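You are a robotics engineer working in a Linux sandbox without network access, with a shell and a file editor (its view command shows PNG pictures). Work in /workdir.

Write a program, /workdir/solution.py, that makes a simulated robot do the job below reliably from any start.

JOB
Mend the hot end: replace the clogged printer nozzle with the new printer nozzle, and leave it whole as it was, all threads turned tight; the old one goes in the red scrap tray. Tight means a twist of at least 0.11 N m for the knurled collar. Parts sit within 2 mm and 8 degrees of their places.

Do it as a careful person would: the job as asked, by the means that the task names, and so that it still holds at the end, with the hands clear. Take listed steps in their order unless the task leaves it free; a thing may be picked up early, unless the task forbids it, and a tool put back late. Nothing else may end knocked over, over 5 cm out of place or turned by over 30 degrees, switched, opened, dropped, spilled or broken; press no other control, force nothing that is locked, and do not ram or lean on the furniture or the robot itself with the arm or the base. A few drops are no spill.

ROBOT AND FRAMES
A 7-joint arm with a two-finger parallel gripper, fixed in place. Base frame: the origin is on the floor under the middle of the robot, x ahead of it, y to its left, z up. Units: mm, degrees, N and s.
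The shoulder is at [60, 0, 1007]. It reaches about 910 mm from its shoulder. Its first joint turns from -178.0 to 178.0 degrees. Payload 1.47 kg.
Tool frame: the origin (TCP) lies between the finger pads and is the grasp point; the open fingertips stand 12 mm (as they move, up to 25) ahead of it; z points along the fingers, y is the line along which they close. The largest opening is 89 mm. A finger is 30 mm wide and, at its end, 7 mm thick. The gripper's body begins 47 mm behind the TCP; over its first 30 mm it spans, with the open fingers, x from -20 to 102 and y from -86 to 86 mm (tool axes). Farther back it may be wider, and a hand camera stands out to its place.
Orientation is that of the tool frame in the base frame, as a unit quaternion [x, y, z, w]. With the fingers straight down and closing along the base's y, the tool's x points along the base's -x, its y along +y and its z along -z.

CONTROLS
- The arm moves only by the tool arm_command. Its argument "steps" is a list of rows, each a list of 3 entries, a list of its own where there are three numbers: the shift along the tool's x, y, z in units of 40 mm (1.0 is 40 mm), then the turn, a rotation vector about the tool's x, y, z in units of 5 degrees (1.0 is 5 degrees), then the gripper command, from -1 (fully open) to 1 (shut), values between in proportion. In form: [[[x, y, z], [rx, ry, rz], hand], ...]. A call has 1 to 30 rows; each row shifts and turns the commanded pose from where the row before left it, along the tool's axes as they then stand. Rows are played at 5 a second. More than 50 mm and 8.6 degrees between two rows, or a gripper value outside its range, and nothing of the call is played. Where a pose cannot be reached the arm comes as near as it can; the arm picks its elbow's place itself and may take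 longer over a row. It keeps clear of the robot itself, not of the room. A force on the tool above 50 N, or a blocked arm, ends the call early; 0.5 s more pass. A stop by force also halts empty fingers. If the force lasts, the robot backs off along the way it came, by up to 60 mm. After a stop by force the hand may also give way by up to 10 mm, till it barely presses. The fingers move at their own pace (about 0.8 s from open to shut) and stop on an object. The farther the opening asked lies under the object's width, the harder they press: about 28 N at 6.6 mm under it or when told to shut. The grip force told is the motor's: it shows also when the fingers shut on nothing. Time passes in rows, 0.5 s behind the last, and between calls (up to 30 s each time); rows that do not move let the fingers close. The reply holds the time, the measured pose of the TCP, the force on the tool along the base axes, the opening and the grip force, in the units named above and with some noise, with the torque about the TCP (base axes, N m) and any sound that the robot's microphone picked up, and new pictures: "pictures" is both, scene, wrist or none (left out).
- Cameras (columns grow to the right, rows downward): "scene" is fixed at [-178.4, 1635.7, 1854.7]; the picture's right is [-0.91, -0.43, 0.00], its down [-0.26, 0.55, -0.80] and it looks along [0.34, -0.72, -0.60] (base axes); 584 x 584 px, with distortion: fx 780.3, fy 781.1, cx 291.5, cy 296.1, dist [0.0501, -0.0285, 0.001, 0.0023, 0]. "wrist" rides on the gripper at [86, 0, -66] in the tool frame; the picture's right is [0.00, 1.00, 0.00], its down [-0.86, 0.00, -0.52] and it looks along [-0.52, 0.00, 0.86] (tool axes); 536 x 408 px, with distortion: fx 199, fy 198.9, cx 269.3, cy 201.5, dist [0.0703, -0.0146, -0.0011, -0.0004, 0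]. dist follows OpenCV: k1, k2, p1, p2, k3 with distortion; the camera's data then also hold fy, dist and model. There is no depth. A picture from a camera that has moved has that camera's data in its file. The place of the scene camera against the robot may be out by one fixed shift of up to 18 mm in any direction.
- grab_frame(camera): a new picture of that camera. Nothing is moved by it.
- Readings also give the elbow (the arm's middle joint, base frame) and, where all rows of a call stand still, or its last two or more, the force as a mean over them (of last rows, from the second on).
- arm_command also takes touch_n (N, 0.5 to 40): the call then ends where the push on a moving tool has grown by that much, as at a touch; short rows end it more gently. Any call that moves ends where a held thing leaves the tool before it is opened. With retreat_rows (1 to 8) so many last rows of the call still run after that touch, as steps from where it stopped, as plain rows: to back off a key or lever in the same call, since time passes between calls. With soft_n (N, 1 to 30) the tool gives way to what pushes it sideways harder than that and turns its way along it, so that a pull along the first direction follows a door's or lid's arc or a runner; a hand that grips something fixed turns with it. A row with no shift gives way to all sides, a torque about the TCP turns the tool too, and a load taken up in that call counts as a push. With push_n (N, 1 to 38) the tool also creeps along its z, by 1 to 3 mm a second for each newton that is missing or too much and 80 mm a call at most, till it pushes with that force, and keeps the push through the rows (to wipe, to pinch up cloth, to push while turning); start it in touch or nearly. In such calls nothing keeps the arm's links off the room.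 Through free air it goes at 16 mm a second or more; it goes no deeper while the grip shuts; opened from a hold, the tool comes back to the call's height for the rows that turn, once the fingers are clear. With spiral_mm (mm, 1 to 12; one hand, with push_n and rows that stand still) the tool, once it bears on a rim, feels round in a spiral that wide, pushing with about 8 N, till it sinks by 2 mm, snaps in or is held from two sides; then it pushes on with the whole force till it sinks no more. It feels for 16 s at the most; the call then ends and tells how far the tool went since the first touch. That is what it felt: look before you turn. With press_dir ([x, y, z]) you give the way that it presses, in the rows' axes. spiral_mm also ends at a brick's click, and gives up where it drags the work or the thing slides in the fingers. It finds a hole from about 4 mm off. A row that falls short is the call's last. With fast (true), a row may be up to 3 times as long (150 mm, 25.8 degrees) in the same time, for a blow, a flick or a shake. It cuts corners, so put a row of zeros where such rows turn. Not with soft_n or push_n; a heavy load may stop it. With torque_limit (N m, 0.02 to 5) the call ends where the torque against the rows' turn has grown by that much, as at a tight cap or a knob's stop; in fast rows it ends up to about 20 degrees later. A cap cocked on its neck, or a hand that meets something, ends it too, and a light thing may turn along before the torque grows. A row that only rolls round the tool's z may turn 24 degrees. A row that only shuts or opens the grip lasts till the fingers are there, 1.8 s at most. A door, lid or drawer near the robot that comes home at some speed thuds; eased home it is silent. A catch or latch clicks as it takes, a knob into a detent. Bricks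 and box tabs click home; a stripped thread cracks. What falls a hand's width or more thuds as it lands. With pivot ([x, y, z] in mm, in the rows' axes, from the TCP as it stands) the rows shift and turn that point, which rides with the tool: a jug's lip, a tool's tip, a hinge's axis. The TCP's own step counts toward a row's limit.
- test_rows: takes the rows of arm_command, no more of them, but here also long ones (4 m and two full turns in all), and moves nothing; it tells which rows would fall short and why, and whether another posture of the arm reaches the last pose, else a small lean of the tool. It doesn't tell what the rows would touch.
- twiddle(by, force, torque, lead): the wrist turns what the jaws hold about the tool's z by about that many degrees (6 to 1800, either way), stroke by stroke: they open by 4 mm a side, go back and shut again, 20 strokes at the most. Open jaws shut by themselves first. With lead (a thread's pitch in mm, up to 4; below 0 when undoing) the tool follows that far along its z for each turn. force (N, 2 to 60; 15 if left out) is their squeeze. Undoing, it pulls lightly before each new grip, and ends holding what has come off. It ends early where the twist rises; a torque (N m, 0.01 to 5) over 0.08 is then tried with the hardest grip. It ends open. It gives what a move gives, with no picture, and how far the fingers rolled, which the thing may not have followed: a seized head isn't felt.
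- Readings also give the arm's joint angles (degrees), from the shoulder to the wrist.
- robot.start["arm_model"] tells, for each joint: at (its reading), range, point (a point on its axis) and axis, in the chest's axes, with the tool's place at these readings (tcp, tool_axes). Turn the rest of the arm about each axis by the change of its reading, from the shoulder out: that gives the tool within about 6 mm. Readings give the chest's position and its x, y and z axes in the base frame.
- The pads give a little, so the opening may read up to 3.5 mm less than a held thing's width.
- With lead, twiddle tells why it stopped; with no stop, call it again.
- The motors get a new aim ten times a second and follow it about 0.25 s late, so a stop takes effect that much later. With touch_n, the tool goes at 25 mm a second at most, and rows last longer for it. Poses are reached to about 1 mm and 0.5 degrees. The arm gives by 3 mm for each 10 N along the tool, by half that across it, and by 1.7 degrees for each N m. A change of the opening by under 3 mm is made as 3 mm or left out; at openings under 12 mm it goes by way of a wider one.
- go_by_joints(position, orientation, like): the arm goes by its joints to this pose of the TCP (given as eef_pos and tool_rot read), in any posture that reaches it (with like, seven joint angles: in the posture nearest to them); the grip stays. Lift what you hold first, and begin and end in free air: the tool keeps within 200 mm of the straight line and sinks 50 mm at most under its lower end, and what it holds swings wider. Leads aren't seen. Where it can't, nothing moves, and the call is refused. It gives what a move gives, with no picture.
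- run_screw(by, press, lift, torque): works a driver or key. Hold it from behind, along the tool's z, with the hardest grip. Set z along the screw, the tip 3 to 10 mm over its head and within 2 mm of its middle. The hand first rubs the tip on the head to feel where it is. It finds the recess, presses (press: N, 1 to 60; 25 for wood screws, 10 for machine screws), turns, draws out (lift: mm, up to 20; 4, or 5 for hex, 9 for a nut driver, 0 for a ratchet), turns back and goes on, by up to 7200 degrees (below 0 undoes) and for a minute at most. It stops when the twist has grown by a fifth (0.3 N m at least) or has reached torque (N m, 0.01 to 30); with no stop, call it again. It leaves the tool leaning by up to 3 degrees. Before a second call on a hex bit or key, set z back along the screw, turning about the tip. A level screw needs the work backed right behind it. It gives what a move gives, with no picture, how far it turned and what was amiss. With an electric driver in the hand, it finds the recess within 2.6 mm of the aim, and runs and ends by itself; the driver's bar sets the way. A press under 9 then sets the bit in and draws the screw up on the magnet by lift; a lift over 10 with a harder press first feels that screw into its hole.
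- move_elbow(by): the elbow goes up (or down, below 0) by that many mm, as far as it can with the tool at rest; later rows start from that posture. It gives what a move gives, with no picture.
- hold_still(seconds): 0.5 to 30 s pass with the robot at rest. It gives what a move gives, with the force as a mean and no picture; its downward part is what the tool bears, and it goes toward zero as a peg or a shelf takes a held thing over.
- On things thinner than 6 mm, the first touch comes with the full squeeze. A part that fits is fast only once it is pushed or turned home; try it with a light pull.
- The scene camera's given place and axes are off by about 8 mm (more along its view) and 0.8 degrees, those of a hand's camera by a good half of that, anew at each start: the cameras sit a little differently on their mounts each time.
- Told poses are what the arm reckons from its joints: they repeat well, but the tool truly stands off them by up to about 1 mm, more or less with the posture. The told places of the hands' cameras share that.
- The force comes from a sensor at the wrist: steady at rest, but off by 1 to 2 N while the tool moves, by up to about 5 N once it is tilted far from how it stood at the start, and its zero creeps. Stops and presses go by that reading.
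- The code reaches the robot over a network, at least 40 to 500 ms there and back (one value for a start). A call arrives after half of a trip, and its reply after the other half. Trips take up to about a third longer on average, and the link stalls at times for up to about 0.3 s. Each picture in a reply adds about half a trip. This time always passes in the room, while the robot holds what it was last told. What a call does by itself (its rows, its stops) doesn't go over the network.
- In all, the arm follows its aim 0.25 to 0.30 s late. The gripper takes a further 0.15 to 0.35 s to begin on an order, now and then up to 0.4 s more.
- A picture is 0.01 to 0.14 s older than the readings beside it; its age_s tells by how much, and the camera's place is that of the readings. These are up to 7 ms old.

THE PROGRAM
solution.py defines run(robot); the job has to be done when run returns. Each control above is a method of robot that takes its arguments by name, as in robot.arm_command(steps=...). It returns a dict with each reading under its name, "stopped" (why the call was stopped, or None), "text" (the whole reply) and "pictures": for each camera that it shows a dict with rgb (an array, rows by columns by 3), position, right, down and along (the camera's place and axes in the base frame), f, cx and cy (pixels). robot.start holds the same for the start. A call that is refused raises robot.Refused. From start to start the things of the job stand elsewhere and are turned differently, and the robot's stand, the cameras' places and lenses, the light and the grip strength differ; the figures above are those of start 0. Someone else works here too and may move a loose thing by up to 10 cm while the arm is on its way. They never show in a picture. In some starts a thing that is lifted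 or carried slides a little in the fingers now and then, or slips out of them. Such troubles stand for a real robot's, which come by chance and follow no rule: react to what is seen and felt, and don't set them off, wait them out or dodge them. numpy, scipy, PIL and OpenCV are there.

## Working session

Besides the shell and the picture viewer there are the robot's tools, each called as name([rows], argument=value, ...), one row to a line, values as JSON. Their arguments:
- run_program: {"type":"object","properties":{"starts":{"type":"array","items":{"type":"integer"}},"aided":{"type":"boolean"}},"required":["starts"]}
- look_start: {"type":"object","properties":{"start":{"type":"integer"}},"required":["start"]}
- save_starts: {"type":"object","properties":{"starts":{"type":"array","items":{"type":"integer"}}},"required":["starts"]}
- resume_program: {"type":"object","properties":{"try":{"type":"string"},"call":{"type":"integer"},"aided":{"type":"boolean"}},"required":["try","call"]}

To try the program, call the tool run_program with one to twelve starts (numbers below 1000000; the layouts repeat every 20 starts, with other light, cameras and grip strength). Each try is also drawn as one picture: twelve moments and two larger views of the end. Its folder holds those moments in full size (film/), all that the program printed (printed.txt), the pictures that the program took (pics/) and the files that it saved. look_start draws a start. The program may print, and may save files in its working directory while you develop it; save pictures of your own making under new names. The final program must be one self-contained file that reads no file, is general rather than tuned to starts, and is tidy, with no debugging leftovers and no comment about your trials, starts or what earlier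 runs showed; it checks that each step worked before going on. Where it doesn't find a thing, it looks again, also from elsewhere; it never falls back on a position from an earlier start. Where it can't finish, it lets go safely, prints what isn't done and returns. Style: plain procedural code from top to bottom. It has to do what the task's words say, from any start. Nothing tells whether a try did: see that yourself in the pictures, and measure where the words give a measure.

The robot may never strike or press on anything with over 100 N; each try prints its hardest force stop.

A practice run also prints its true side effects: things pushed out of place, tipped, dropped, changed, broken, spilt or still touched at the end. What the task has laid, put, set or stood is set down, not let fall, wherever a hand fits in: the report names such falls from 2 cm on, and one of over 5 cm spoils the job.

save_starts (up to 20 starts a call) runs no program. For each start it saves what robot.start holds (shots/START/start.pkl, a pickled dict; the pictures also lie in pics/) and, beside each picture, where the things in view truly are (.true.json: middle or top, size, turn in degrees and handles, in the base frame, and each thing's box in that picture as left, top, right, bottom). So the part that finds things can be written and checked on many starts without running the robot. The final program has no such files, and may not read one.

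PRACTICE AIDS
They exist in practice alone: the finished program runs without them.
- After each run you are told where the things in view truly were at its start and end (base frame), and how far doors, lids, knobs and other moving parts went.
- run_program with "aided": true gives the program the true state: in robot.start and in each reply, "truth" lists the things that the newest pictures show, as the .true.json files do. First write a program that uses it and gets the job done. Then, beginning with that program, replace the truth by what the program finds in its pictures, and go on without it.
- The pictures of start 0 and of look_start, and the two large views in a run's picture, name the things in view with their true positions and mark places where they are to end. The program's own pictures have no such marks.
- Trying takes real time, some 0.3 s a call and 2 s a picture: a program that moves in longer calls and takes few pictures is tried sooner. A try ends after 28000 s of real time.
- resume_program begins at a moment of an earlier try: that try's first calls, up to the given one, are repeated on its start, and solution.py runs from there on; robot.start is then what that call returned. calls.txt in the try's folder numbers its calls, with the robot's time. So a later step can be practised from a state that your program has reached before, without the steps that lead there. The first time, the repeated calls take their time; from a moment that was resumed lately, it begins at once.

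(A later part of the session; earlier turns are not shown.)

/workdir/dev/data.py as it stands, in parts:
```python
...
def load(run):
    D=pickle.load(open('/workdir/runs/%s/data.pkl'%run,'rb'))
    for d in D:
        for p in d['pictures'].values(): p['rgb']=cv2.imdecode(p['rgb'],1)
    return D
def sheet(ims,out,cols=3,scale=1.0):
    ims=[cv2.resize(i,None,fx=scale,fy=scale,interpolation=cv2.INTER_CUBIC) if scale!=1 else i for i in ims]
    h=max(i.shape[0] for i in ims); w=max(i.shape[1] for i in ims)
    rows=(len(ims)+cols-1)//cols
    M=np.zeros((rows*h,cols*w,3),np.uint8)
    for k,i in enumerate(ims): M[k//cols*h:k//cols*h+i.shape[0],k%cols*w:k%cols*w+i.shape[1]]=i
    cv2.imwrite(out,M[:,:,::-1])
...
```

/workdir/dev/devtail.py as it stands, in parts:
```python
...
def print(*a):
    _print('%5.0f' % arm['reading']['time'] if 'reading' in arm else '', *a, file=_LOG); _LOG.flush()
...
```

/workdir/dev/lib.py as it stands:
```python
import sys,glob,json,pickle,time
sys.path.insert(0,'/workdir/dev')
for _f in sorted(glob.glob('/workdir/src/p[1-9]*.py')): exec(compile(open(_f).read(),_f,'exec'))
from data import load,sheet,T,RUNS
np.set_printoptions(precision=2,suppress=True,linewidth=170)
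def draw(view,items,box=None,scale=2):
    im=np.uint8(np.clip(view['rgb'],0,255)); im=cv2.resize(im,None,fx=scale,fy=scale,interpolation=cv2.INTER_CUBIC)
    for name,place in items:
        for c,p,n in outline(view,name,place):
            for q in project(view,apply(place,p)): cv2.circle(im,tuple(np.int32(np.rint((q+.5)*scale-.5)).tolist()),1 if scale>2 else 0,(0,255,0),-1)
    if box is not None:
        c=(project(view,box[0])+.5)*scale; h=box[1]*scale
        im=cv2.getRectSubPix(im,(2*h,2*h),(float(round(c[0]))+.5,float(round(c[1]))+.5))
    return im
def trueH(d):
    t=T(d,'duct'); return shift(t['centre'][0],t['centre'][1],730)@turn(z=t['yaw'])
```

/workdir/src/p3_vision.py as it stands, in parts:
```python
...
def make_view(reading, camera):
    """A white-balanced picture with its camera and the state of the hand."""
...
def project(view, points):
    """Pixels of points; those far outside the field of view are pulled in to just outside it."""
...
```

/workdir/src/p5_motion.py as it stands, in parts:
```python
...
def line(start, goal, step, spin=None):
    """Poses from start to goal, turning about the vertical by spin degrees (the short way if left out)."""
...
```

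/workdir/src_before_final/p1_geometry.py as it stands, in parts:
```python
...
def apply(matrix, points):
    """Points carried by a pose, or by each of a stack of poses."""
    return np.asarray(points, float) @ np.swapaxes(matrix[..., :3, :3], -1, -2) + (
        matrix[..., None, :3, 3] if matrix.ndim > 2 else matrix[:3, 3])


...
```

```bash
cd /workdir && awk 'NR>=30 && NR<=95 {printf "%s:%.1f%s ", $1, $2-p, ($4=="arm_command"?"":"("substr($4,1,4)")")} {p=$2}' runs/044_start103/calls.txt; echo; grep -h 'call' runs/045_start103/log.txt | sed -n 27,82p | cut -c1-200
```

```text
30:5.3 31:1.1 32:0.5(test) 33:4.9 34:1.1 35:2.2(test) 36:3.9 37:1.6 38:2.7 39:2.2 40:1.5 41:1.5 42:1.5 43:2.5 44:0.4(test) 45:4.1 46:1.1 47:1.8 48:2.2 49:1.5 50:2.1 51:1.0 52:1.3(test) 53:3.3 54:1.5 55:2.9 56:1.4 57:3.1 58:0.4(test) 59:3.9 60:1.1 61:1.7 62:2.1 63:1.7 64:1.9 65:1.1 66:0.6(test) 67:3.7 68:1.5 69:2.5 70:63.9(twid) 71:32.0(twid) 72:2.3 73:0.4(test) 74:6.5 75:1.1 76:1.7 77:2.3 78:1.5 79:1.9 80:1.2 81:4.7(test) 82:3.9 83:1.5 84:3.3 85:1.7 86:2.7 87:0.4(test) 88:5.6 89:1.0 90:2.4 91:3.0 92:1.7 93:2.1 94:0.4(test) 95:5.1 
   79   call 38 drive<move<reach_round<take 9 {'touch_n': 4} [-0.3  0.6 93.5] F [-0.09, 0.17, 0.23] gap 69.9 0.1 
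   82   call 39 set_gap<take<take<fetch 1  [-0.3 -0.  93.6] F [-0.4, -0.14, 0.55] gap 47.7 27.9 
   84   call 40 drive<lift_off<take<take 3  [-0.2 -0.  93.6] F [1.19, 0.98, -4.34] gap 47.7 26.9 
   86   call 41 drive<lift_off<take<take 3  [-0.2 -0.  93.7] F [3.67, 2.79, -13.04] gap 47.7 27.6 
   87   call 42 drive<lift_off<take<take 3  [ -0.2   0.2 105.9] F [-0.3, -0.12, 0.08] gap 47.7 27.5 heard: pop
   89   call 43 drive<move<lift_off<take 8  [ -0.6   0.4 138.4] F [-0.03, 0.1, 0.0] gap 47.7 28.0 
   91   call 45 drive<travel<hover<put_down 16  [-130.   -50.1   58. ] F [0.05, 0.21, -0.09] gap 47.7 27.6 
   96   call 46 snap<snap<see_in_hand<g 1  [-130.1  -50.    58.3] F [-0.06, -0.01, 0.07] gap 47.7 28.0 
   97   call 47 drive<move<set_down<put_down 3 {'touch_n': 6} [-130.3  -50.1   51.9] F [-0.02, 0.15, 0.07] gap 47.7 27.5 
   99   call 48 drive<lower<set_down<put_down 11 {'touch_n': 2.5} [-130.8  -49.8   43.9] F [-0.2, 0.1, 0.4] gap 47.7 27.3 stopped in row 6: the force on the tool changed by as much as was asked; the c
  101   call 49 set_gap<let_go<set_down<put_down 1  [-130.8  -49.7   43.9] F [-0.15, 0.07, 0.16] gap 69.5 0.1 
  102   call 50 drive<move<let_go<set_down 5  [-130.2  -50.2   68.8] F [-0.15, 0.07, 0.11] gap 69.5 0.1 
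  104   call 51 snap<snap<take_off<carry_out 1  [-130.2  -50.2   68.6] F [-0.17, 0.21, 0.05] gap 69.5 0.0 
  105   call 53 drive<travel<reach_round<take 12  [ -0.3  -0.1 110.3] F [0.12, 0.09, 0.3] gap 69.5 0.1 
  110   call 54 set_gap<reach_round<take<take 1  [ -0.2  -0.2 110.3] F [0.09, 0.28, 0.23] gap 57.6 0.1 
  111   call 55 drive<move<reach_round<take 10 {'touch_n': 4} [-0.4  0.4 82.6] F [-0.13, 0.05, 0.37] gap 57.6 0.1 
  114   call 56 set_gap<take<take<fetch 1  [-0.4  0.3 82.7] F [-0.23, 0.0, 0.62] gap 35.9 20.3 
  116   call 57 drive<move<lift_off<take 11  [ -0.7  -0.2 131.9] F [0.01, -0.01, 0.04] gap 35.9 20.2 
  119   call 59 drive<travel<hover<put_down 15  [   1.4 -119.9   50.6] F [0.32, -0.02, 0.21] gap 35.9 20.9 
  123   call 60 drive<move<travel<hover 3  [  -1.3 -120.3   52. ] F [-0.22, 0.13, -0.09] gap 35.9 20.5 
  125   call 61 snap<snap<see_in_hand<g 1  [  -1.2 -120.3   52. ] F [-0.17, 0.08, -0.12] gap 35.9 20.5 
  126   call 62 drive<move<set_down<put_down 3 {'touch_n': 6} [   0.4 -119.8   44. ] F [0.03, 0.15, -0.04] gap 35.9 20.7 
  128   call 63 drive<lower<set_down<put_down 10 {'touch_n': 2.5} [  -0.5 -119.3   36.2] F [0.1, -0.2, 0.3] gap 35.9 20.1 stopped in row 7: the force on the tool changed by as much as was asked; the c
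  130   call 64 set_gap<let_go<set_down<put_down 1  [  -0.4 -119.3   36.2] F [0.14, -0.15, 0.18] gap 58.0 0.1 
  131   call 65 drive<move<let_go<set_down 5  [  -0.4 -119.5   64.9] F [-0.26, -0.23, 0.04] gap 58.0 0.1 
  133   call 66 snap<snap<take_off<carry_out 1  [  -0.3 -119.6   64.7] F [-0.09, -0.15, 0.09] gap 58.0 0.0 
  134   call 68 drive<travel<reach_round<twist_collar 14  [  0.2   0.3 110.1] F [-0.08, 0.04, 0.0] gap 58.0 0.0 
  139   call 69 set_gap<reach_round<twist_collar<g 1  [  0.2   0.3 110.2] F [0.01, 0.11, 0.33] gap 42.0 0.1 
  140   call 70 drive<move<reach_round<twist_collar 8 {'touch_n': 4} [-0.4  0.3 87. ] F [-0.12, 0.05, -0.2] gap 42.0 0.0 
  143   call 71 twist_collar<g<take_off<carry_out 0 {'by': -1440, 'lead': -1.0, 'force': 30, 'torque': 0.5} [-0.1  0.2 90.1] F [-0.33, 0.19, 0.23] gap 42.0 0.0 fingers rolled: -820.0 strokes: 6
  207   call 72 twist_collar<g<take_off<carry_out 0 {'by': -1440, 'lead': -1.0, 'force': 30, 'torque': 0.5} [-0.2 -0.5 95.4] F [-0.1, 0.1, -0.4] gap 27.9 28.1 fingers rolled: -400.0 strokes: 3 stopped
  240   call 73 drive<move<lift_off<take_off 7  [  0.    0.3 124. ] F [-0.09, 0.46, -0.4] gap 27.9 27.9 
  242   call 75 drive<travel<hover<put_down 28  [ -99.6 -150.6   43.6] F [-0.15, 0.45, -0.09] gap 27.9 28.0 
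  249   call 76 snap<snap<see_in_hand<g 1  [ -99.7 -150.5   43.8] F [-0.16, 0.36, 0.27] gap 27.9 27.5 
  250   call 77 drive<move<set_down<put_down 3 {'touch_n': 6} [ -99.6 -150.6   36.9] F [0.12, 0.69, -0.28] gap 27.9 27.9 
  252   call 78 drive<lower<set_down<put_down 11 {'touch_n': 2.5} [-100.5 -150.    28.4] F [0.1, 0.1, 0.8] gap 27.9 27.9 stopped in row 7: the force on the tool changed by as much as was asked; the co
  254   call 79 set_gap<let_go<set_down<put_down 1  [-100.5 -150.1   28.4] F [0.01, 0.19, 0.48] gap 42.0 0.0 
  255   call 80 drive<move<let_go<set_down 5  [-100.1 -149.9   51.2] F [-0.28, 0.28, 0.2] gap 42.0 0.0 
  257   call 81 snap<snap<take_off<carry_out 1  [-100.1 -149.9   51.1] F [-0.15, 0.34, 0.14] gap 42.0 0.1 
  258   call 83 drive<travel<reach_round<take 15  [-10.2  -0.2 132.7] F [0.07, -0.08, 0.08] gap 42.0 0.2 
  267   call 84 set_gap<reach_round<take<take 1  [-10.2  -0.3 132.7] F [0.0, 0.24, 0.1] gap 34.0 0.1 
  268   call 85 drive<move<reach_round<take 12 {'touch_n': 4} [-10.6  -0.7  94.9] F [-0.07, 0.03, 0.15] gap 34.0 0.0 
  272   call 86 set_gap<take<take<fetch 1  [-10.6  -0.7  95. ] F [-0.01, 0.01, 0.18] gap 12.0 28.1 
  273   call 87 drive<move<lift_off<take 9  [-10.7   0.2 131.7] F [-0.2, -0.12, -0.16] gap 12.0 27.6 
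  276   call 89 drive<travel<hover<scrap 22  [185.5 -95.3  71.9] F [0.14, -0.04, -0.08] gap 12.0 28.0 
  282   call 90 snap<snap<see_in_hand<g 1  [185.6 -95.1  72. ] F [-0.12, 0.11, 0.18] gap 12.0 28.2 
  283   call 91 drive<move<set_down<scrap 4 {'touch_n': 6} [186.8 -94.6  49.2] F [-0.13, -0.13, -0.06] gap 12.0 27.8 
  285   call 92 drive<lower<set_down<scrap 11 {'touch_n': 2.5} [187.  -94.8  40.3] F [-0.5, -0.1, 0.5] gap 12.0 27.6 stopped in row 6: the force on the tool changed by as much as was asked; the comman
  287   call 93 set_gap<let_go<set_down<scrap 1  [187.  -94.8  40.3] F [-0.54, -0.12, 0.37] gap 33.6 0.2 
  289   call 94 drive<move<let_go<set_down 6  [187.2 -94.8  73.8] F [-0.16, -0.02, -0.01] gap 33.6 0.1 
  291   call 96 drive<travel<look_at<lookouts 20  [ 158.4 -105.   170.4] F [-0.15, 0.4, -0.06] gap 33.6 0.0 
  296   call 97 keep_elbow_up<travel<look_at<lookouts 0 {'by': 250} [ 158.5 -105.   170.2] F [-0.3, 0.1, 0.3] gap 33.6 0.0 out of reach, approached as far as the arm can: row 1
  298   call 98 snap<snap<look_at<lookouts 1  [ 158.5 -105.   170.4] F [-0.1, 0.07, 0.34] gap 33.6 0.0 
  299   call 100 drive<travel<look_at<seen_in_tray 18  [202.7 -73.3  91.7] F [-0.29, -0.1, 0.17] gap 33.6 0.1 
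  304   call 101 snap<snap<look_at<seen_in_tray 1  [202.7 -73.3  91.6] F [-0.21, -0.09, 0.15] gap 33.6 0.1 
  305   call 103 drive<travel<reach_round<take 15  [123.6  46.3  91.2] F [-0.05, -0.03, 0.09] gap 33.6 0.0 
```

resume_program(try="044_start103", call=88)

```text
start 103: the program ran to its end; ended at 280 s after 0 calls; force stops 1, the hardest at 50 N; side effects: he clogged is still touched; picture: runs/050_start103/film.png
truly, at the start (base frame, mm): new printer nozzle middle [506.0, 177.0, 756.0], turned 8.0 degrees; blue silicone sock middle [460.0, 300.0, 791.0], turned -90.0 degrees; orange cooling duct middle [460.0, 300.0, 798.0], turned -90.0 degrees; clogged printer nozzle middle [460.0, 300.0, 793.0], turned -90.0 degrees; red scrap tray top [351.0, 134.0, 734.0], turned -126.0 degrees; red scrap tray middle [351.0, 134.0, 741.0], turned -126.0 degrees; control unit leaflet middle [681.0, 115.0, 863.0], turned 90.0 degrees
truly, at the end (base frame, mm): new printer nozzle middle [506.0, 177.0, 756.0], turned 8.0 degrees; blue silicone sock middle [341.0, 300.0, 744.0], turned -87.0 degrees; knurled collar middle [311.0, 401.0, 736.0], turned -87.0 degrees; orange cooling duct middle [410.0, 431.0, 748.0], turned -90.0 degrees; clogged printer nozzle middle [350.0, 134.0, 777.0], turned -50.0 degrees; red scrap tray top [351.0, 134.0, 734.0], turned -126.0 degrees; red scrap tray middle [351.0, 134.0, 741.0], turned -126.0 degrees; control unit leaflet middle [681.0, 115.0, 863.0], turned 90.0 degrees; yellow axle pin middle [361.0, -274.0, 745.0], turned -90.0 degrees; yellow axle pin middle [361.0, -320.0, 745.0], turned -90.0 degrees; pin board middle [360.0, -320.0, 736.0], turned -90.0 degrees
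time: 280.2
eef_pos: [366.1, 114.3, 800.3]
tool_rot: [0.401, 0.85, 0.148, -0.308]
ft_force: [-0.2, 0.0, 0.1]
mean force: [0.0, -0.12, -0.27]
wrist_torque: [-0.08, 0.01, -0.03]
finger_gap: 12.0
grasp_force: 27.7
joint angles: [-17.8, 10.6, 19.4, 139.1, 31.7, 61.2, -150.6]
elbow: [163.0, -14.9, 1286.1]
joints allow a turn about the tool's z of: [330.0, -20.0]
chest position: [-0.2, -0.0, 1007.2]
chest axes: [[1.0, 0.0, 0.0], [0.0, 1.0, 0.0], [0.0, 0.0, 1.0]]
stops so far: 1, the hardest at 50 N
```

resume_program(try="044_start103", call=42)

```text
start 103: the program ran to its end; ended at 89 s after 0 calls; force stops 0; side effects: he duct is still touched; picture: runs/051_start103/film.png
truly, at the start (base frame, mm): new printer nozzle middle [506.0, 177.0, 756.0], turned 8.0 degrees; blue silicone sock middle [460.0, 300.0, 791.0], turned -90.0 degrees; orange cooling duct middle [460.0, 300.0, 798.0], turned -90.0 degrees; clogged printer nozzle middle [460.0, 300.0, 793.0], turned -90.0 degrees; red scrap tray top [351.0, 134.0, 734.0], turned -126.0 degrees; red scrap tray middle [351.0, 134.0, 741.0], turned -126.0 degrees; control unit leaflet middle [681.0, 115.0, 863.0], turned 90.0 degrees
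truly, at the end (base frame, mm): new printer nozzle middle [506.0, 177.0, 756.0], turned 8.0 degrees; blue silicone sock middle [460.0, 300.0, 791.0], turned -90.0 degrees; orange cooling duct middle [460.0, 300.0, 810.0], turned -90.0 degrees; clogged printer nozzle middle [460.0, 300.0, 793.0], turned -90.0 degrees; red scrap tray top [351.0, 134.0, 734.0], turned -126.0 degrees; red scrap tray middle [351.0, 134.0, 741.0], turned -126.0 degrees; nozzle stand middle [470.0, 560.0, 748.0], turned -90.0 degrees; control unit leaflet middle [681.0, 115.0, 863.0], turned 90.0 degrees; hot end leaflet middle [700.0, 528.0, 850.0], turned -92.0 degrees; power supply middle [890.0, 300.0, 758.0], turned 90.0 degrees; stepper driver middle [859.0, 116.0, 749.0], turned 90.0 degrees
time: 89.2
eef_pos: [459.9, 300.7, 836.0]
tool_rot: [0.706, 0.708, 0.002, 0.001]
ft_force: [-0.1, 0.0, -0.4]
mean force: [-0.02, 0.2, -0.03]
wrist_torque: [0.01, -0.01, 0.01]
finger_gap: 47.7
grasp_force: 27.5
joint angles: [59.5, 17.0, -23.4, 120.1, 9.5, 44.4, -60.0]
elbow: [145.0, 103.1, 1273.1]
joints allow a turn about the tool's z of: [270.0, -120.0]
chest position: [-0.2, -0.0, 1007.2]
chest axes: [[1.0, 0.0, 0.0], [0.0, 1.0, 0.0], [0.0, 0.0, 1.0]]
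heard: pop
```

resume_program(try="044_start97", call=43)

```text
start 97: the program ran to its end; ended at 85 s after 0 calls; force stops 0; side effects: he duct is still touched; picture: runs/052_start97/film.png
truly, at the start (base frame, mm): new printer nozzle middle [458.0, -423.0, 756.0], turned -32.0 degrees; blue silicone sock middle [350.0, -460.0, 791.0], turned -180.0 degrees; orange cooling duct middle [350.0, -460.0, 798.0], turned -180.0 degrees; clogged printer nozzle middle [350.0, -460.0, 793.0], turned -180.0 degrees; red scrap tray top [70.0, -353.0, 734.0], turned -146.0 degrees
truly, at the end (base frame, mm): new printer nozzle middle [458.0, -423.0, 756.0], turned -32.0 degrees; blue silicone sock middle [350.0, -460.0, 791.0], turned -180.0 degrees; orange cooling duct middle [350.0, -460.0, 811.0], turned 180.0 degrees; clogged printer nozzle middle [350.0, -460.0, 793.0], turned -180.0 degrees; red scrap tray top [70.0, -353.0, 734.0], turned -146.0 degrees; nozzle stand middle [610.0, -470.0, 748.0], turned -180.0 degrees; control unit leaflet middle [165.0, -681.0, 863.0], turned 0.0 degrees; red scrap tray middle [70.0, -353.0, 741.0], turned -146.0 degrees; hot end leaflet middle [581.0, -682.0, 850.0], turned -178.0 degrees; power supply middle [350.0, -890.0, 758.0], turned 0.0 degrees; stepper driver middle [166.0, -859.0, 749.0], turned 0.0 degrees
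time: 85.3
eef_pos: [350.2, -459.0, 835.7]
tool_rot: [1.0, -0.004, 0.002, -0.001]
ft_force: [0.2, 0.1, -0.4]
mean force: [0.3, -0.08, -0.31]
wrist_torque: [-0.02, 0.04, -0.01]
finger_gap: 47.7
grasp_force: 27.5
joint angles: [-70.7, 23.4, 14.1, 109.6, -7.2, 47.8, -52.3]
elbow: [126.0, -150.0, 1256.1]
joints allow a turn about the tool's z of: [270.0, -150.0]
chest position: [-0.1, 0.1, 1006.9]
chest axes: [[1.0, 0.0, 0.0], [0.0, 1.0, 0.0], [0.0, 0.0, 1.0]]
heard: pop
```

```bash
cd /workdir && for r in runs/04[235]_*; do echo "$(basename $r): $(grep -h 'drive<lift_off' $r/log.txt | sed 's/.*3  \[ *[-0-9.]* *[-0-9.]* *\([0-9.]*\) *\] F \[\([-0-9.]*\), \([-0-9.]*\), \([-0-9.]*\)\] gap [0-9.]* [0-9.]*/z\1 F\2,\3,\4/' | tr '\n' '|' | cut -c1-220)"; done
```

```text
042_start63: z93.1 F1.96,1.36,-4.84 |z99.3 F-0.29,0.05,0.26 heard: pop|
042_start64: z92.9 F1.66,1.08,-4.02 |z92.9 F4.16,2.79,-11.52 |z105.2 F-0.01,-0.09,0.21 heard: pop|
042_start65: z93.4 F5.16,2.8,-2.68 heard: snap|z93.3 F7.1,4.2,-7.44 |z93.5 F10.87,6.75,-14.8 |z110.5 F-0.03,0.0,0.12 heard: pop|
042_start66: z93.2 F1.41,1.3,-4.66 |z93.2 F3.84,3.73,-13.28 |z106.1 F0.1,-0.09,0.09 heard: pop|
042_start67: z93.8 F1.29,1.06,-4.99 |z93.8 F3.86,2.98,-13.63 |z106.7 F0.02,0.05,-0.11 heard: pop|
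042_start68: z92.9 F2.55,-0.99,-3.2 |z92.9 F5.12,1.97,-10.18 |z104. F-0.18,-0.15,-0.15 heard: pop|
042_start69: z93.3 F0.38,1.86,-4.4 |z93.4 F0.76,4.88,-12.17 |z105.8 F0.08,0.1,-0.09 heard: pop|
042_start70: z93.6 F0.99,2.15,-4.61 |z93.6 F2.53,5.05,-13.5 |z105.3 F-0.2,0.38,-0.02 heard: pop|
042_start71: z92.7 F1.25,1.22,-4.61 |z92.7 F3.62,3.35,-12.82 |z105.8 F-0.02,0.14,0.04 heard: pop|
042_start72: z92.9 F0.6,2.72,-5.28 |z92.9 F1.3,6.68,-12.42 |z106.2 F0.09,-0.14,0.16 heard: pop|
043_start73: z93.1 F0.33,1.61,-3.83 |z93.1 F1.12,4.17,-11.17 |z105. F-0.02,-0.02,0.2 heard: pop|
043_start74: z92.8 F1.02,-1.37,-4.77 |z92.8 F2.66,-3.96,-12.92 |z106. F0.42,-0.01,-0.02 heard: pop|
043_start76: z93. F0.85,1.26,-3.82 |z93. F2.43,3.52,-11.07 |z104.8 F-0.26,-0.18,0.34 heard: pop|
043_start78: z93.3 F2.01,-0.52,-3.76 |z93.3 F3.92,-0.97,-10.31 |z104.5 F-0.17,0.0,0.12 heard: pop|
043_start82: z93.8 F-0.23,1.4,-3.48 |z93.8 F-0.28,3.2,-8.98 |z105. F-0.29,-0.06,0.17 heard: pop|
043_start85: z92.7 F1.33,1.05,-3.89 |z92.7 F3.56,2.71,-11.06 |z104.8 F-0.1,0.33,0.15 heard: pop|
045_start103: z93.6 F1.19,0.98,-4.34 |z93.7 F3.67,2.79,-13.04 |z105.9 F-0.3,-0.12,0.08 heard: pop|
045_start97: z93.2 F1.53,-2.15,-5.79 |z93.2 F3.76,-5.59,-13.14 |z106.4 F0.03,0.03,-0.12 heard: pop|
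```

```bash
cd /workdir && for f in runs/*/log.txt; do l=$(grep -m1 'stops so far' $f | cut -c1-330); [ -n "$l" ] && echo "$f: $l"; done | tail -12
```

```text
runs/036_start49/log.txt:   267   call 147 drive<drive<lower<set_down 10 {'touch_n': 2.5} [ -19.7 -142.4   34.2] F [-0.3, 0.1, 0.0] gap 29.7 4.4 stops so far: 1 stopped in row 3: the arm was blocked (arm near the robot's body); the commanded pose is now the measured one
```

resume_program(try="044_start103", call=71)

```text
start 103: the program ran to its end; ended at 238 s after 0 calls; force stops 1, the hardest at 50 N; side effects: he collar is still touched; picture: runs/053_start103/film.png
truly, at the start (base frame, mm): new printer nozzle middle [506.0, 177.0, 756.0], turned 8.0 degrees; blue silicone sock middle [460.0, 300.0, 791.0], turned -90.0 degrees; orange cooling duct middle [460.0, 300.0, 798.0], turned -90.0 degrees; clogged printer nozzle middle [460.0, 300.0, 793.0], turned -90.0 degrees; red scrap tray top [351.0, 134.0, 734.0], turned -126.0 degrees; red scrap tray middle [351.0, 134.0, 741.0], turned -126.0 degrees; control unit leaflet middle [681.0, 115.0, 863.0], turned 90.0 degrees
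truly, at the end (base frame, mm): new printer nozzle middle [506.0, 177.0, 756.0], turned 8.0 degrees; blue silicone sock middle [341.0, 300.0, 744.0], turned -87.0 degrees; knurled collar middle [460.0, 299.0, 804.0], turned 53.0 degrees; orange cooling duct middle [410.0, 431.0, 748.0], turned -90.0 degrees; clogged printer nozzle middle [460.0, 300.0, 793.0], turned -90.0 degrees; red scrap tray top [351.0, 134.0, 734.0], turned -126.0 degrees; red scrap tray middle [351.0, 134.0, 741.0], turned -126.0 degrees; nozzle stand middle [470.0, 560.0, 748.0], turned -90.0 degrees; control unit leaflet middle [681.0, 115.0, 863.0], turned 90.0 degrees; hot end leaflet middle [700.0, 528.0, 850.0], turned -92.0 degrees; power supply middle [890.0, 300.0, 758.0], turned 90.0 degrees; stepper driver middle [859.0, 116.0, 749.0], turned 90.0 degrees
time: 237.5
eef_pos: [460.7, 300.0, 826.4]
tool_rot: [-0.43, 0.903, -0.009, -0.001]
ft_force: [-0.2, 0.5, -0.4]
wrist_torque: [-0.08, -0.04, 0.0]
finger_gap: 27.9
grasp_force: 27.9
joint angles: [-6.1, 24.0, 45.7, 119.0, -24.9, 47.0, -176.1]
elbow: [215.9, 21.1, 1259.9]
chest position: [-0.2, -0.0, 1007.2]
chest axes: [[1.0, 0.0, 0.0], [0.0, 1.0, 0.0], [0.0, 0.0, 1.0]]
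stops so far: 1, the hardest at 50 N
fingers rolled: -400.0
strokes: 3
stopped: it has come off its thread and is still held
```

resume_program(try="044_start97", call=72)

```text
start 97: the program ran to its end; ended at 232 s after 0 calls; force stops 1, the hardest at 50 N; side effects: he collar is still touched; picture: runs/054_start97/film.png
truly, at the start (base frame, mm): new printer nozzle middle [458.0, -423.0, 756.0], turned -32.0 degrees; blue silicone sock middle [350.0, -460.0, 791.0], turned -180.0 degrees; orange cooling duct middle [350.0, -460.0, 798.0], turned -180.0 degrees; clogged printer nozzle middle [350.0, -460.0, 793.0], turned -180.0 degrees; red scrap tray top [70.0, -353.0, 734.0], turned -146.0 degrees
truly, at the end (base frame, mm): new printer nozzle middle [458.0, -423.0, 756.0], turned -32.0 degrees; blue silicone sock middle [351.0, -340.0, 744.0], turned 179.0 degrees; knurled collar middle [350.0, -460.0, 804.0], turned -51.0 degrees; orange cooling duct middle [220.0, -410.0, 748.0], turned 180.0 degrees; clogged printer nozzle middle [350.0, -460.0, 793.0], turned -180.0 degrees; red scrap tray top [70.0, -353.0, 734.0], turned -146.0 degrees; nozzle stand middle [610.0, -470.0, 748.0], turned -180.0 degrees; control unit leaflet middle [165.0, -681.0, 863.0], turned 0.0 degrees; red scrap tray middle [70.0, -353.0, 741.0], turned -146.0 degrees; hot end leaflet middle [581.0, -682.0, 850.0], turned -178.0 degrees; power supply middle [350.0, -890.0, 758.0], turned 0.0 degrees; stepper driver middle [166.0, -859.0, 749.0], turned 0.0 degrees
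time: 231.4
eef_pos: [349.8, -459.1, 827.2]
tool_rot: [0.424, 0.906, 0.005, 0.003]
ft_force: [0.1, 0.0, -0.5]
wrist_torque: [-0.01, 0.01, -0.02]
finger_gap: 28.2
grasp_force: 28.4
joint angles: [-86.5, 27.3, 31.4, 109.5, -17.8, 48.1, -175.8]
elbow: [97.9, -171.9, 1246.9]
chest position: [-0.1, 0.1, 1006.9]
chest axes: [[1.0, 0.0, 0.0], [0.0, 1.0, 0.0], [0.0, 0.0, 1.0]]
stops so far: 1, the hardest at 50 N
fingers rolled: -360.0
strokes: 3
stopped: it has come off its thread and is still held
```

resume_program(try="044_start103", call=69)

```text
start 103: the program ran to its end; ended at 142 s after 0 calls; force stops 1, the hardest at 50 N; side effects: none; picture: runs/055_start103/film.png
truly, at the start (base frame, mm): new printer nozzle middle [506.0, 177.0, 756.0], turned 8.0 degrees; blue silicone sock middle [460.0, 300.0, 791.0], turned -90.0 degrees; orange cooling duct middle [460.0, 300.0, 798.0], turned -90.0 degrees; clogged printer nozzle middle [460.0, 300.0, 793.0], turned -90.0 degrees; red scrap tray top [351.0, 134.0, 734.0], turned -126.0 degrees; red scrap tray middle [351.0, 134.0, 741.0], turned -126.0 degrees; control unit leaflet middle [681.0, 115.0, 863.0], turned 90.0 degrees
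truly, at the end (base frame, mm): new printer nozzle middle [506.0, 177.0, 756.0], turned 8.0 degrees; blue silicone sock middle [341.0, 300.0, 744.0], turned -87.0 degrees; knurled collar middle [460.0, 300.0, 796.0], turned -88.0 degrees; orange cooling duct middle [410.0, 431.0, 748.0], turned -90.0 degrees; clogged printer nozzle middle [460.0, 300.0, 793.0], turned -90.0 degrees; red scrap tray top [351.0, 134.0, 734.0], turned -126.0 degrees; red scrap tray middle [351.0, 134.0, 741.0], turned -126.0 degrees; nozzle stand middle [470.0, 560.0, 748.0], turned -90.0 degrees; control unit leaflet middle [681.0, 115.0, 863.0], turned 90.0 degrees; hot end leaflet middle [700.0, 528.0, 850.0], turned -92.0 degrees; power supply middle [890.0, 300.0, 758.0], turned 90.0 degrees; stepper driver middle [859.0, 116.0, 749.0], turned 90.0 degrees
time: 141.6
eef_pos: [460.3, 301.0, 818.0]
tool_rot: [0.707, 0.707, -0.002, 0.001]
ft_force: [0.2, -0.2, 0.3]
mean force: [0.11, -0.04, 0.1]
wrist_torque: [0.02, 0.02, 0.02]
finger_gap: 42.0
grasp_force: 0.0
joint angles: [56.0, 19.0, -19.8, 120.3, 9.3, 42.3, -59.6]
elbow: [154.0, 108.1, 1268.1]
joints allow a turn about the tool's z of: [270.0, -120.0]
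chest position: [-0.2, -0.0, 1007.2]
chest axes: [[1.0, 0.0, 0.0], [0.0, 1.0, 0.0], [0.0, 0.0, 1.0]]
stops so far: 1, the hardest at 50 N
```

resume_program(try="044_start103", call=70)

```text
start 103: the program ran to its end; ended at 206 s after 0 calls; force stops 0; side effects: none; picture: runs/056_start103/film.png
truly, at the start (base frame, mm): new printer nozzle middle [506.0, 177.0, 756.0], turned 8.0 degrees; blue silicone sock middle [460.0, 300.0, 791.0], turned -90.0 degrees; orange cooling duct middle [460.0, 300.0, 798.0], turned -90.0 degrees; clogged printer nozzle middle [460.0, 300.0, 793.0], turned -90.0 degrees; red scrap tray top [351.0, 134.0, 734.0], turned -126.0 degrees; red scrap tray middle [351.0, 134.0, 741.0], turned -126.0 degrees; control unit leaflet middle [681.0, 115.0, 863.0], turned 90.0 degrees
truly, at the end (base frame, mm): new printer nozzle middle [506.0, 177.0, 756.0], turned 8.0 degrees; blue silicone sock middle [341.0, 300.0, 744.0], turned -87.0 degrees; knurled collar middle [460.0, 300.0, 798.0], turned 12.0 degrees; orange cooling duct middle [410.0, 431.0, 748.0], turned -90.0 degrees; clogged printer nozzle middle [460.0, 300.0, 793.0], turned -90.0 degrees; red scrap tray top [351.0, 134.0, 734.0], turned -126.0 degrees; red scrap tray middle [351.0, 134.0, 741.0], turned -126.0 degrees; nozzle stand middle [470.0, 560.0, 748.0], turned -90.0 degrees; control unit leaflet middle [681.0, 115.0, 863.0], turned 90.0 degrees; hot end leaflet middle [700.0, 528.0, 850.0], turned -92.0 degrees; power supply middle [890.0, 300.0, 758.0], turned 90.0 degrees; stepper driver middle [859.0, 116.0, 749.0], turned 90.0 degrees
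time: 205.5
eef_pos: [459.7, 300.3, 820.5]
tool_rot: [-0.09, 0.996, -0.009, 0.0]
ft_force: [0.0, 0.5, 0.3]
mean force: [0.06, 0.55, 0.17]
wrist_torque: [-0.08, 0.0, 0.0]
finger_gap: 42.0
grasp_force: 0.0
joint angles: [12.6, 19.5, 25.6, 119.9, -13.4, 43.6, -143.6]
elbow: [194.0, 53.1, 1267.1]
chest position: [-0.2, -0.0, 1007.2]
chest axes: [[1.0, 0.0, 0.0], [0.0, 1.0, 0.0], [0.0, 0.0, 1.0]]
stops so far: 1, the hardest at 50 N
fingers rolled: -820.0
strokes: 6
```

```bash
cd /workdir && for r in runs/04[235]_*; do echo "$(basename $r): $(grep -h 'call.* twist_collar<' $r/log.txt | grep "'by'" | sed "s/.*'by': \([-0-9]*\)[^[]*\[/\1 [/; s/F \[[^]]*\]//; s/fingers rolled://; s/stopped:/ /; s/  */ /g" | cut -c1-75 | tr '\n' '|')"; done
```

```text
042_start63: -1440 [-0.5 -0.1 90.9] gap 42.0 0.0 -830.0 strokes: 6|-1440 [-0.2 -1. 97.3] gap 27.9 27.8 -390.0 strokes: 3 it has come off its t|1440 [-0.4 -0.4 87.6] gap 42.0 0.0 1060.0 strokes: 8 the twist at the wrist|
042_start64: -1440 [-0.5 0.2 90.2] gap 41.9 0.0 -850.0 strokes: 6|-1440 [-0.1 -0.6 95.6] gap 28.1 27.7 -360.0 strokes: 3 it has come off its |1440 [ 0. -0.2 88.9] gap 41.6 0.1 1064.0 strokes: 8 the twist at the wrist |
042_start65: -1440 [-0.4 -0.5 91.4] gap 41.9 0.1 -980.0 strokes: 6|-1440 [-0.6 0.1 96.6] gap 28.1 27.9 -180.0 strokes: 2 it has come off its t|1440 [ 0.1 -0.2 87.3] gap 41.9 0.1 1000.0 strokes: 7|1440 [ 0.7 -0.3 86.8] gap 42.9 0.1 63.0 strokes: 3 the twist at the wrist r|
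042_start66: -1440 [ 0.2 -0.1 91.5] gap 41.9 0.1 -870.0 strokes: 6|-1440 [-0.3 -0.5 96.9] gap 28.1 27.9 -360.0 strokes: 3 it has come off its |1440 [ 0.3 0.1 87.3] gap 41.9 0.0 1059.0 strokes: 8 the twist at the wrist |
042_start67: -1440 [ 0.1 -0. 90.4] gap 42.1 0.0 -860.0 strokes: 6|-1440 [-0.2 -0.7 96.1] gap 28.1 28.1 -360.0 strokes: 3 it has come off its |1440 [ 0.3 -0. 87.8] gap 42.1 0.0 1066.0 strokes: 8 the twist at the wrist |
042_start68: -1440 [-0.4 0.4 90.2] gap 42.0 0.0 -860.0 strokes: 6|-1440 [ 0.1 0.8 97.3] gap 27.9 27.5 -360.0 strokes: 3 it has come off its t|1440 [-0.3 0.2 86.1] gap 42.0 0.1 1084.0 strokes: 8 the twist at the wrist |
042_start69: -1440 [-0.4 -0.5 90.1] gap 42.0 0.2 -850.0 strokes: 6|-1440 [ 0.8 -0.5 96.4] gap 28.1 28.0 -360.0 strokes: 3 it has come off its |1440 [ 0.4 0.2 86.6] gap 42.0 0.2 1069.0 strokes: 8 the twist at the wrist |
042_start70: -1440 [-0.4 -0.4 90.4] gap 42.0 0.2 -810.0 strokes: 6|-1440 [-0.1 -0.9 96.8] gap 28.0 27.6 -390.0 strokes: 3 it has come off its |1440 [-0.3 -0. 89.6] gap 42.0 0.2 660.0 strokes: 7|1440 [-1. 0.1 87.8] gap 42.0 0.0 396.0 strokes: 5 the twist at the wrist ro|
042_start71: -1440 [ 0.1 -0.2 90. ] gap 42.0 0.0 -860.0 strokes: 6|-1440 [-0.4 0.4 95.6] gap 28.1 28.1 -360.0 strokes: 3 it has come off its t|1440 [ 0.3 0.6 86.2] gap 42.0 0.0 1060.0 strokes: 8 the twist at the wrist |
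042_start72: -1440 [ 0.1 -0.1 91.4] gap 42.0 0.1 -990.0 strokes: 6|-1440 [ 0.5 -0.6 96.9] gap 28.1 28.2 -180.0 strokes: 2 it has come off its |1440 [ 0. -0.2 88.1] gap 42.0 0.0 990.0 strokes: 7|1440 [ 0.1 -0. 88.1] gap 42.0 0.0 86.0 strokes: 3 the twist at the wrist ro|
043_start73: -1440 [-0.1 0.1 91.6] gap 42.0 0.0 -840.0 strokes: 6|-1440 [ 0.2 -0.5 97.3] gap 28.0 27.8 -360.0 strokes: 3 it has come off its |1440 [-0.5 0. 87.4] gap 42.0 0.1 1079.0 strokes: 8 the twist at the wrist r|
043_start74: -1440 [-0.1 -0.5 90.6] gap 42.0 0.0 -850.0 strokes: 6|-1440 [-0.3 -1.1 96.8] gap 28.0 27.7 -360.0 strokes: 3 it has come off its |1440 [ 0. -0.4 88.3] gap 42.0 0.1 1073.0 strokes: 8 the twist at the wrist |
043_start76: -1440 [ 0.1 -0.1 89.9] gap 42.1 0.1 -870.0 strokes: 6|-1440 [-0.4 -0. 96.3] gap 28.1 28.3 -360.0 strokes: 3 it has come off its t|1440 [ 0.5 0.2 88.1] gap 42.1 0.0 1076.0 strokes: 8 the twist at the wrist |
043_start78: -1440 [-0. 0.2 90.2] gap 42.0 0.1 -850.0 strokes: 6|-1440 [ 0.4 -0.5 95.8] gap 28.0 27.7 -360.0 strokes: 3 it has come off its |1440 [-0.4 0. 88.4] gap 42.0 0.1 1072.0 strokes: 8 the twist at the wrist r|
043_start82: -1440 [ 0.1 0. 89.6] gap 42.0 0.0 -840.0 strokes: 6|-1440 [ 0.9 -0.1 95.7] gap 28.0 28.4 -370.0 strokes: 3 it has come off its |1440 [ 0.4 0.6 88.5] gap 42.0 0.0 1051.0 strokes: 8 the twist at the wrist |
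043_start85: -1440 [-0.4 0.3 90.9] gap 42.0 0.0 -980.0 strokes: 6|-1440 [-0. -0.9 96.6] gap 28.0 27.6 -180.0 strokes: 2 it has come off its t|1440 [-0.4 -0.2 88.3] gap 42.0 0.2 1000.0 strokes: 7|1440 [-0. -0.2 88.3] gap 41.6 0.0 63.0 strokes: 3 the twist at the wrist ro|
045_start103: -1440 [-0.1 0.2 90.1] gap 42.0 0.0 -820.0 strokes: 6|-1440 [-0.2 -0.5 95.4] gap 27.9 28.1 -400.0 strokes: 3 it has come off its |1440 [ 0.1 0.1 87.3] gap 42.0 0.0 1072.0 strokes: 8 the twist at the wrist |
045_start97: -1440 [ 0.2 0.3 91.1] gap 41.9 0.0 -850.0 strokes: 6|-1440 [ 1. -0.3 97.7] gap 28.2 27.8 -360.0 strokes: 3 it has come off its t|
```

resume_program(try="044_start103", call=48)

```text
start 103: the program ran to its end; ended at 101 s after 0 calls; force stops 0; side effects: he duct is still touched; picture: runs/057_start103/film.png
truly, at the start (base frame, mm): new printer nozzle middle [506.0, 177.0, 756.0], turned 8.0 degrees; blue silicone sock middle [460.0, 300.0, 791.0], turned -90.0 degrees; orange cooling duct middle [460.0, 300.0, 798.0], turned -90.0 degrees; clogged printer nozzle middle [460.0, 300.0, 793.0], turned -90.0 degrees; red scrap tray top [351.0, 134.0, 734.0], turned -126.0 degrees; red scrap tray middle [351.0, 134.0, 741.0], turned -126.0 degrees; control unit leaflet middle [681.0, 115.0, 863.0], turned 90.0 degrees
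truly, at the end (base frame, mm): new printer nozzle middle [506.0, 177.0, 756.0], turned 8.0 degrees; orange cooling duct middle [410.0, 431.0, 748.0], turned -90.0 degrees; nozzle stand middle [470.0, 560.0, 748.0], turned -90.0 degrees; hot end leaflet middle [700.0, 528.0, 850.0], turned -92.0 degrees; control unit leaflet middle [681.0, 115.0, 863.0], turned 90.0 degrees
time: 101.3
eef_pos: [410.0, 431.1, 773.8]
tool_rot: [0.709, 0.705, 0.008, -0.009]
ft_force: [0.2, 0.0, 0.8]
wrist_torque: [0.01, 0.0, 0.0]
finger_gap: 47.7
grasp_force: 27.7
joint angles: [66.0, 32.1, -16.6, 108.8, 15.1, 40.2, -49.3]
elbow: [153.9, 175.1, 1228.9]
joints allow a turn about the tool's z of: [250.0, -170.0]
chest position: [-0.2, -0.0, 1007.2]
chest axes: [[1.0, 0.0, 0.0], [0.0, 1.0, 0.0], [0.0, 0.0, 1.0]]
stopped in row 7: the force on the tool changed by as much as was asked; the commanded pose now lies on the row's line, as far along as the tool got
```

resume_program(try="044_start103", call=62)

```text
start 103: the program ran to its end; ended at 129 s after 0 calls; force stops 1, the hardest at 50 N; side effects: he sock is still touched; picture: runs/058_start103/film.png
truly, at the start (base frame, mm): new printer nozzle middle [506.0, 177.0, 756.0], turned 8.0 degrees; blue silicone sock middle [460.0, 300.0, 791.0], turned -90.0 degrees; orange cooling duct middle [460.0, 300.0, 798.0], turned -90.0 degrees; clogged printer nozzle middle [460.0, 300.0, 793.0], turned -90.0 degrees; red scrap tray top [351.0, 134.0, 734.0], turned -126.0 degrees; red scrap tray middle [351.0, 134.0, 741.0], turned -126.0 degrees; control unit leaflet middle [681.0, 115.0, 863.0], turned 90.0 degrees
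truly, at the end (base frame, mm): new printer nozzle middle [506.0, 177.0, 756.0], turned 8.0 degrees; blue silicone sock middle [341.0, 300.0, 745.0], turned -87.0 degrees; knurled collar middle [460.0, 300.0, 796.0], turned -88.0 degrees; orange cooling duct middle [410.0, 431.0, 748.0], turned -90.0 degrees; clogged printer nozzle middle [460.0, 300.0, 793.0], turned -90.0 degrees; red scrap tray top [351.0, 134.0, 734.0], turned -126.0 degrees; red scrap tray middle [351.0, 134.0, 741.0], turned -126.0 degrees; nozzle stand middle [470.0, 560.0, 748.0], turned -90.0 degrees; control unit leaflet middle [681.0, 115.0, 863.0], turned 90.0 degrees; hot end leaflet middle [700.0, 528.0, 850.0], turned -92.0 degrees
time: 128.6
eef_pos: [340.4, 299.5, 771.5]
tool_rot: [0.698, 0.716, 0.009, 0.001]
ft_force: [-0.2, -0.4, 2.2]
wrist_torque: [-0.08, 0.04, 0.01]
finger_gap: 35.9
grasp_force: 20.5
joint angles: [63.3, 10.7, -15.6, 142.4, 6.1, 26.4, -49.0]
elbow: [118.9, 87.1, 1285.9]
joints allow a turn about the tool's z of: [250.0, -130.0]
chest position: [-0.2, -0.0, 1007.2]
chest axes: [[1.0, 0.0, 0.0], [0.0, 1.0, 0.0], [0.0, 0.0, 1.0]]
stops so far: 1, the hardest at 50 N
stopped in row 7: the force on the tool changed by as much as was asked; the commanded pose now lies on the row's line, as far along as the tool got
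```

resume_program(try="044_start103", call=55)

```text
start 103: the program ran to its end; ended at 115 s after 0 calls; force stops 0; side effects: none; picture: runs/059_start103/film.png
truly, at the start (base frame, mm): new printer nozzle middle [506.0, 177.0, 756.0], turned 8.0 degrees; blue silicone sock middle [460.0, 300.0, 791.0], turned -90.0 degrees; orange cooling duct middle [460.0, 300.0, 798.0], turned -90.0 degrees; clogged printer nozzle middle [460.0, 300.0, 793.0], turned -90.0 degrees; red scrap tray top [351.0, 134.0, 734.0], turned -126.0 degrees; red scrap tray middle [351.0, 134.0, 741.0], turned -126.0 degrees; control unit leaflet middle [681.0, 115.0, 863.0], turned 90.0 degrees
truly, at the end (base frame, mm): new printer nozzle middle [506.0, 177.0, 756.0], turned 8.0 degrees; blue silicone sock middle [460.0, 300.0, 791.0], turned -90.0 degrees; orange cooling duct middle [410.0, 431.0, 748.0], turned -90.0 degrees; clogged printer nozzle middle [460.0, 300.0, 793.0], turned -90.0 degrees; red scrap tray top [351.0, 134.0, 734.0], turned -126.0 degrees; red scrap tray middle [351.0, 134.0, 741.0], turned -126.0 degrees; nozzle stand middle [470.0, 560.0, 748.0], turned -90.0 degrees; control unit leaflet middle [681.0, 115.0, 863.0], turned 90.0 degrees; hot end leaflet middle [700.0, 528.0, 850.0], turned -92.0 degrees; power supply middle [890.0, 300.0, 758.0], turned 90.0 degrees; stepper driver middle [859.0, 116.0, 749.0], turned 90.0 degrees
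time: 114.9
eef_pos: [460.6, 300.5, 812.5]
tool_rot: [0.707, 0.707, 0.0, 0.0]
ft_force: [-0.4, -0.2, 0.5]
mean force: [-0.29, -0.05, 0.41]
wrist_torque: [0.03, -0.06, 0.01]
finger_gap: 57.6
grasp_force: 0.0
joint angles: [58.9, 19.9, -22.7, 120.6, 11.4, 41.4, -61.2]
elbow: [153.0, 114.1, 1266.1]
joints allow a turn about the tool's z of: [270.0, -120.0]
chest position: [-0.2, -0.0, 1007.2]
chest axes: [[1.0, 0.0, 0.0], [0.0, 1.0, 0.0], [0.0, 0.0, 1.0]]
```

resume_program(try="044_start103", call=56)

```text
start 103: the program ran to its end; ended at 116 s after 0 calls; force stops 1, the hardest at 50 N; side effects: he sock is still touched; picture: runs/060_start103/film.png
truly, at the start (base frame, mm): new printer nozzle middle [506.0, 177.0, 756.0], turned 8.0 degrees; blue silicone sock middle [460.0, 300.0, 791.0], turned -90.0 degrees; orange cooling duct middle [460.0, 300.0, 798.0], turned -90.0 degrees; clogged printer nozzle middle [460.0, 300.0, 793.0], turned -90.0 degrees; red scrap tray top [351.0, 134.0, 734.0], turned -126.0 degrees; red scrap tray middle [351.0, 134.0, 741.0], turned -126.0 degrees; control unit leaflet middle [681.0, 115.0, 863.0], turned 90.0 degrees
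truly, at the end (base frame, mm): new printer nozzle middle [506.0, 177.0, 756.0], turned 8.0 degrees; blue silicone sock middle [461.0, 300.0, 791.0], turned -88.0 degrees; knurled collar middle [460.0, 300.0, 796.0], turned -88.0 degrees; orange cooling duct middle [410.0, 431.0, 748.0], turned -90.0 degrees; clogged printer nozzle middle [460.0, 300.0, 793.0], turned -90.0 degrees; red scrap tray top [351.0, 134.0, 734.0], turned -126.0 degrees; red scrap tray middle [351.0, 134.0, 741.0], turned -126.0 degrees; nozzle stand middle [470.0, 560.0, 748.0], turned -90.0 degrees; control unit leaflet middle [681.0, 115.0, 863.0], turned 90.0 degrees; hot end leaflet middle [700.0, 528.0, 850.0], turned -92.0 degrees; power supply middle [890.0, 300.0, 758.0], turned 90.0 degrees; stepper driver middle [859.0, 116.0, 749.0], turned 90.0 degrees
time: 116.3
eef_pos: [460.6, 300.2, 812.8]
tool_rot: [0.704, 0.71, 0.001, 0.001]
ft_force: [-0.7, 0.0, 0.8]
mean force: [-0.37, -0.56, 1.66]
wrist_torque: [0.0, -0.05, 0.0]
finger_gap: 35.9
grasp_force: 20.3
joint angles: [58.8, 19.9, -22.7, 120.7, 11.3, 41.4, -61.6]
elbow: [152.0, 114.1, 1266.1]
joints allow a turn about the tool's z of: [270.0, -120.0]
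chest position: [-0.2, -0.0, 1007.2]
chest axes: [[1.0, 0.0, 0.0], [0.0, 1.0, 0.0], [0.0, 0.0, 1.0]]
stops so far: 1, the hardest at 50 N
stopped in row 1: the force on the tool passed its limit at 50 N (the readings are from after the stop); the commanded pose is now the measured one
```

```bash
cd /workdir && python3 - <<'EOF'
import re,glob,numpy as np
for f in sorted(glob.glob('runs/0[34]*/log.txt')):
    L=open(f).read().split('\n')
    for i,l in enumerate(L):
        m=re.search(r'the (collar|sock|new nozzle|old nozzle|duct) slipped',l)
        if m and 'Trying' in l:
            prev=[x for x in L[max(0,i-4):i] if ' call ' in x]
            p=re.search(r'\[ *([-\d.]+) +([-\d.]+) +([-\d.]+) *\] F',prev[-1]) if prev else None
            nxt=next((x for x in L[i:] if re.match(r' *\d+ locate '+m.group(1),x)),'')
            q=re.search(r'\[ *([-\d.]+) +([-\d.]+) +([-\d.]+) *\] (\d+)',nxt)
            if p and q:
                a=np.array(p.groups(),float); b=np.array(q.groups(),float)
                print(f[5:-8],m.group(1),a.round(),'->',b.round(),'d',round(np.hypot(*(a-b[:3])[:2])))
EOF
cd dev && cat > w3.py <<'EOF'
from lib import *
for r in ('045_start97','045_start103'):
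    D=load(r); d=[d for d in D if d['tag'].startswith('look_at')][0]; arm['mount']=d['mount']; v=make_view(d,'wrist')
    x,y=np.meshgrid(np.arange(-500,500,2.),np.arange(200,-320,-2.))
    top=cv2.remap(v['rgb'],np.float32(project(v,apply(d['world']['mount'],np.dstack([x,y,0*x])))),None,cv2.INTER_LINEAR)
    top=np.uint8(np.clip(top,0,255))
    for yy in (-150,-200,-250): cv2.line(top,(0,(200-yy)//2),(60,(200-yy)//2),(255,0,0),1)
    globals().setdefault('ims',[]).append(top)
sheet(ims,'m.png',2)
EOF
python3 w3.py
```

```text
039_start57 collar [-100. -121.   93.] -> [-102. -121.    6.    0.] d 2
039_start57 collar [-35. -41. 128.] -> [ 80. -40.   6. 180.] d 116
039_start57 collar [-91. -38. 128.] -> [-117.  -18.    6.  180.] d 33
039_start57 collar [-120.  -31.   93.] -> [-118.  -19.    6.  180.] d 12
039_start57 collar [-134.  -42.   95.] -> [-68. -12.  10. 162.] d 73
039_start59 collar [   0. -120.   43.] -> [   9. -119.    6.    0.] d 9
039_start61 collar [ 101. -150.   46.] -> [  93. -157.    6.    0.] d 10
039_start62 collar [  81. -119.  129.] -> [  53. -181.    6.    0.] d 68
042_start64 collar [-59. -81. 134.] -> [ -79. -110.    6.    0.] d 35
042_start70 sock [-110.  -90.   53.] -> [-110.  -89.   14.    0.] d 0
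045_start97 collar [-34. -42. 134.] -> [-405. -214.   14.   90.] d 409
```

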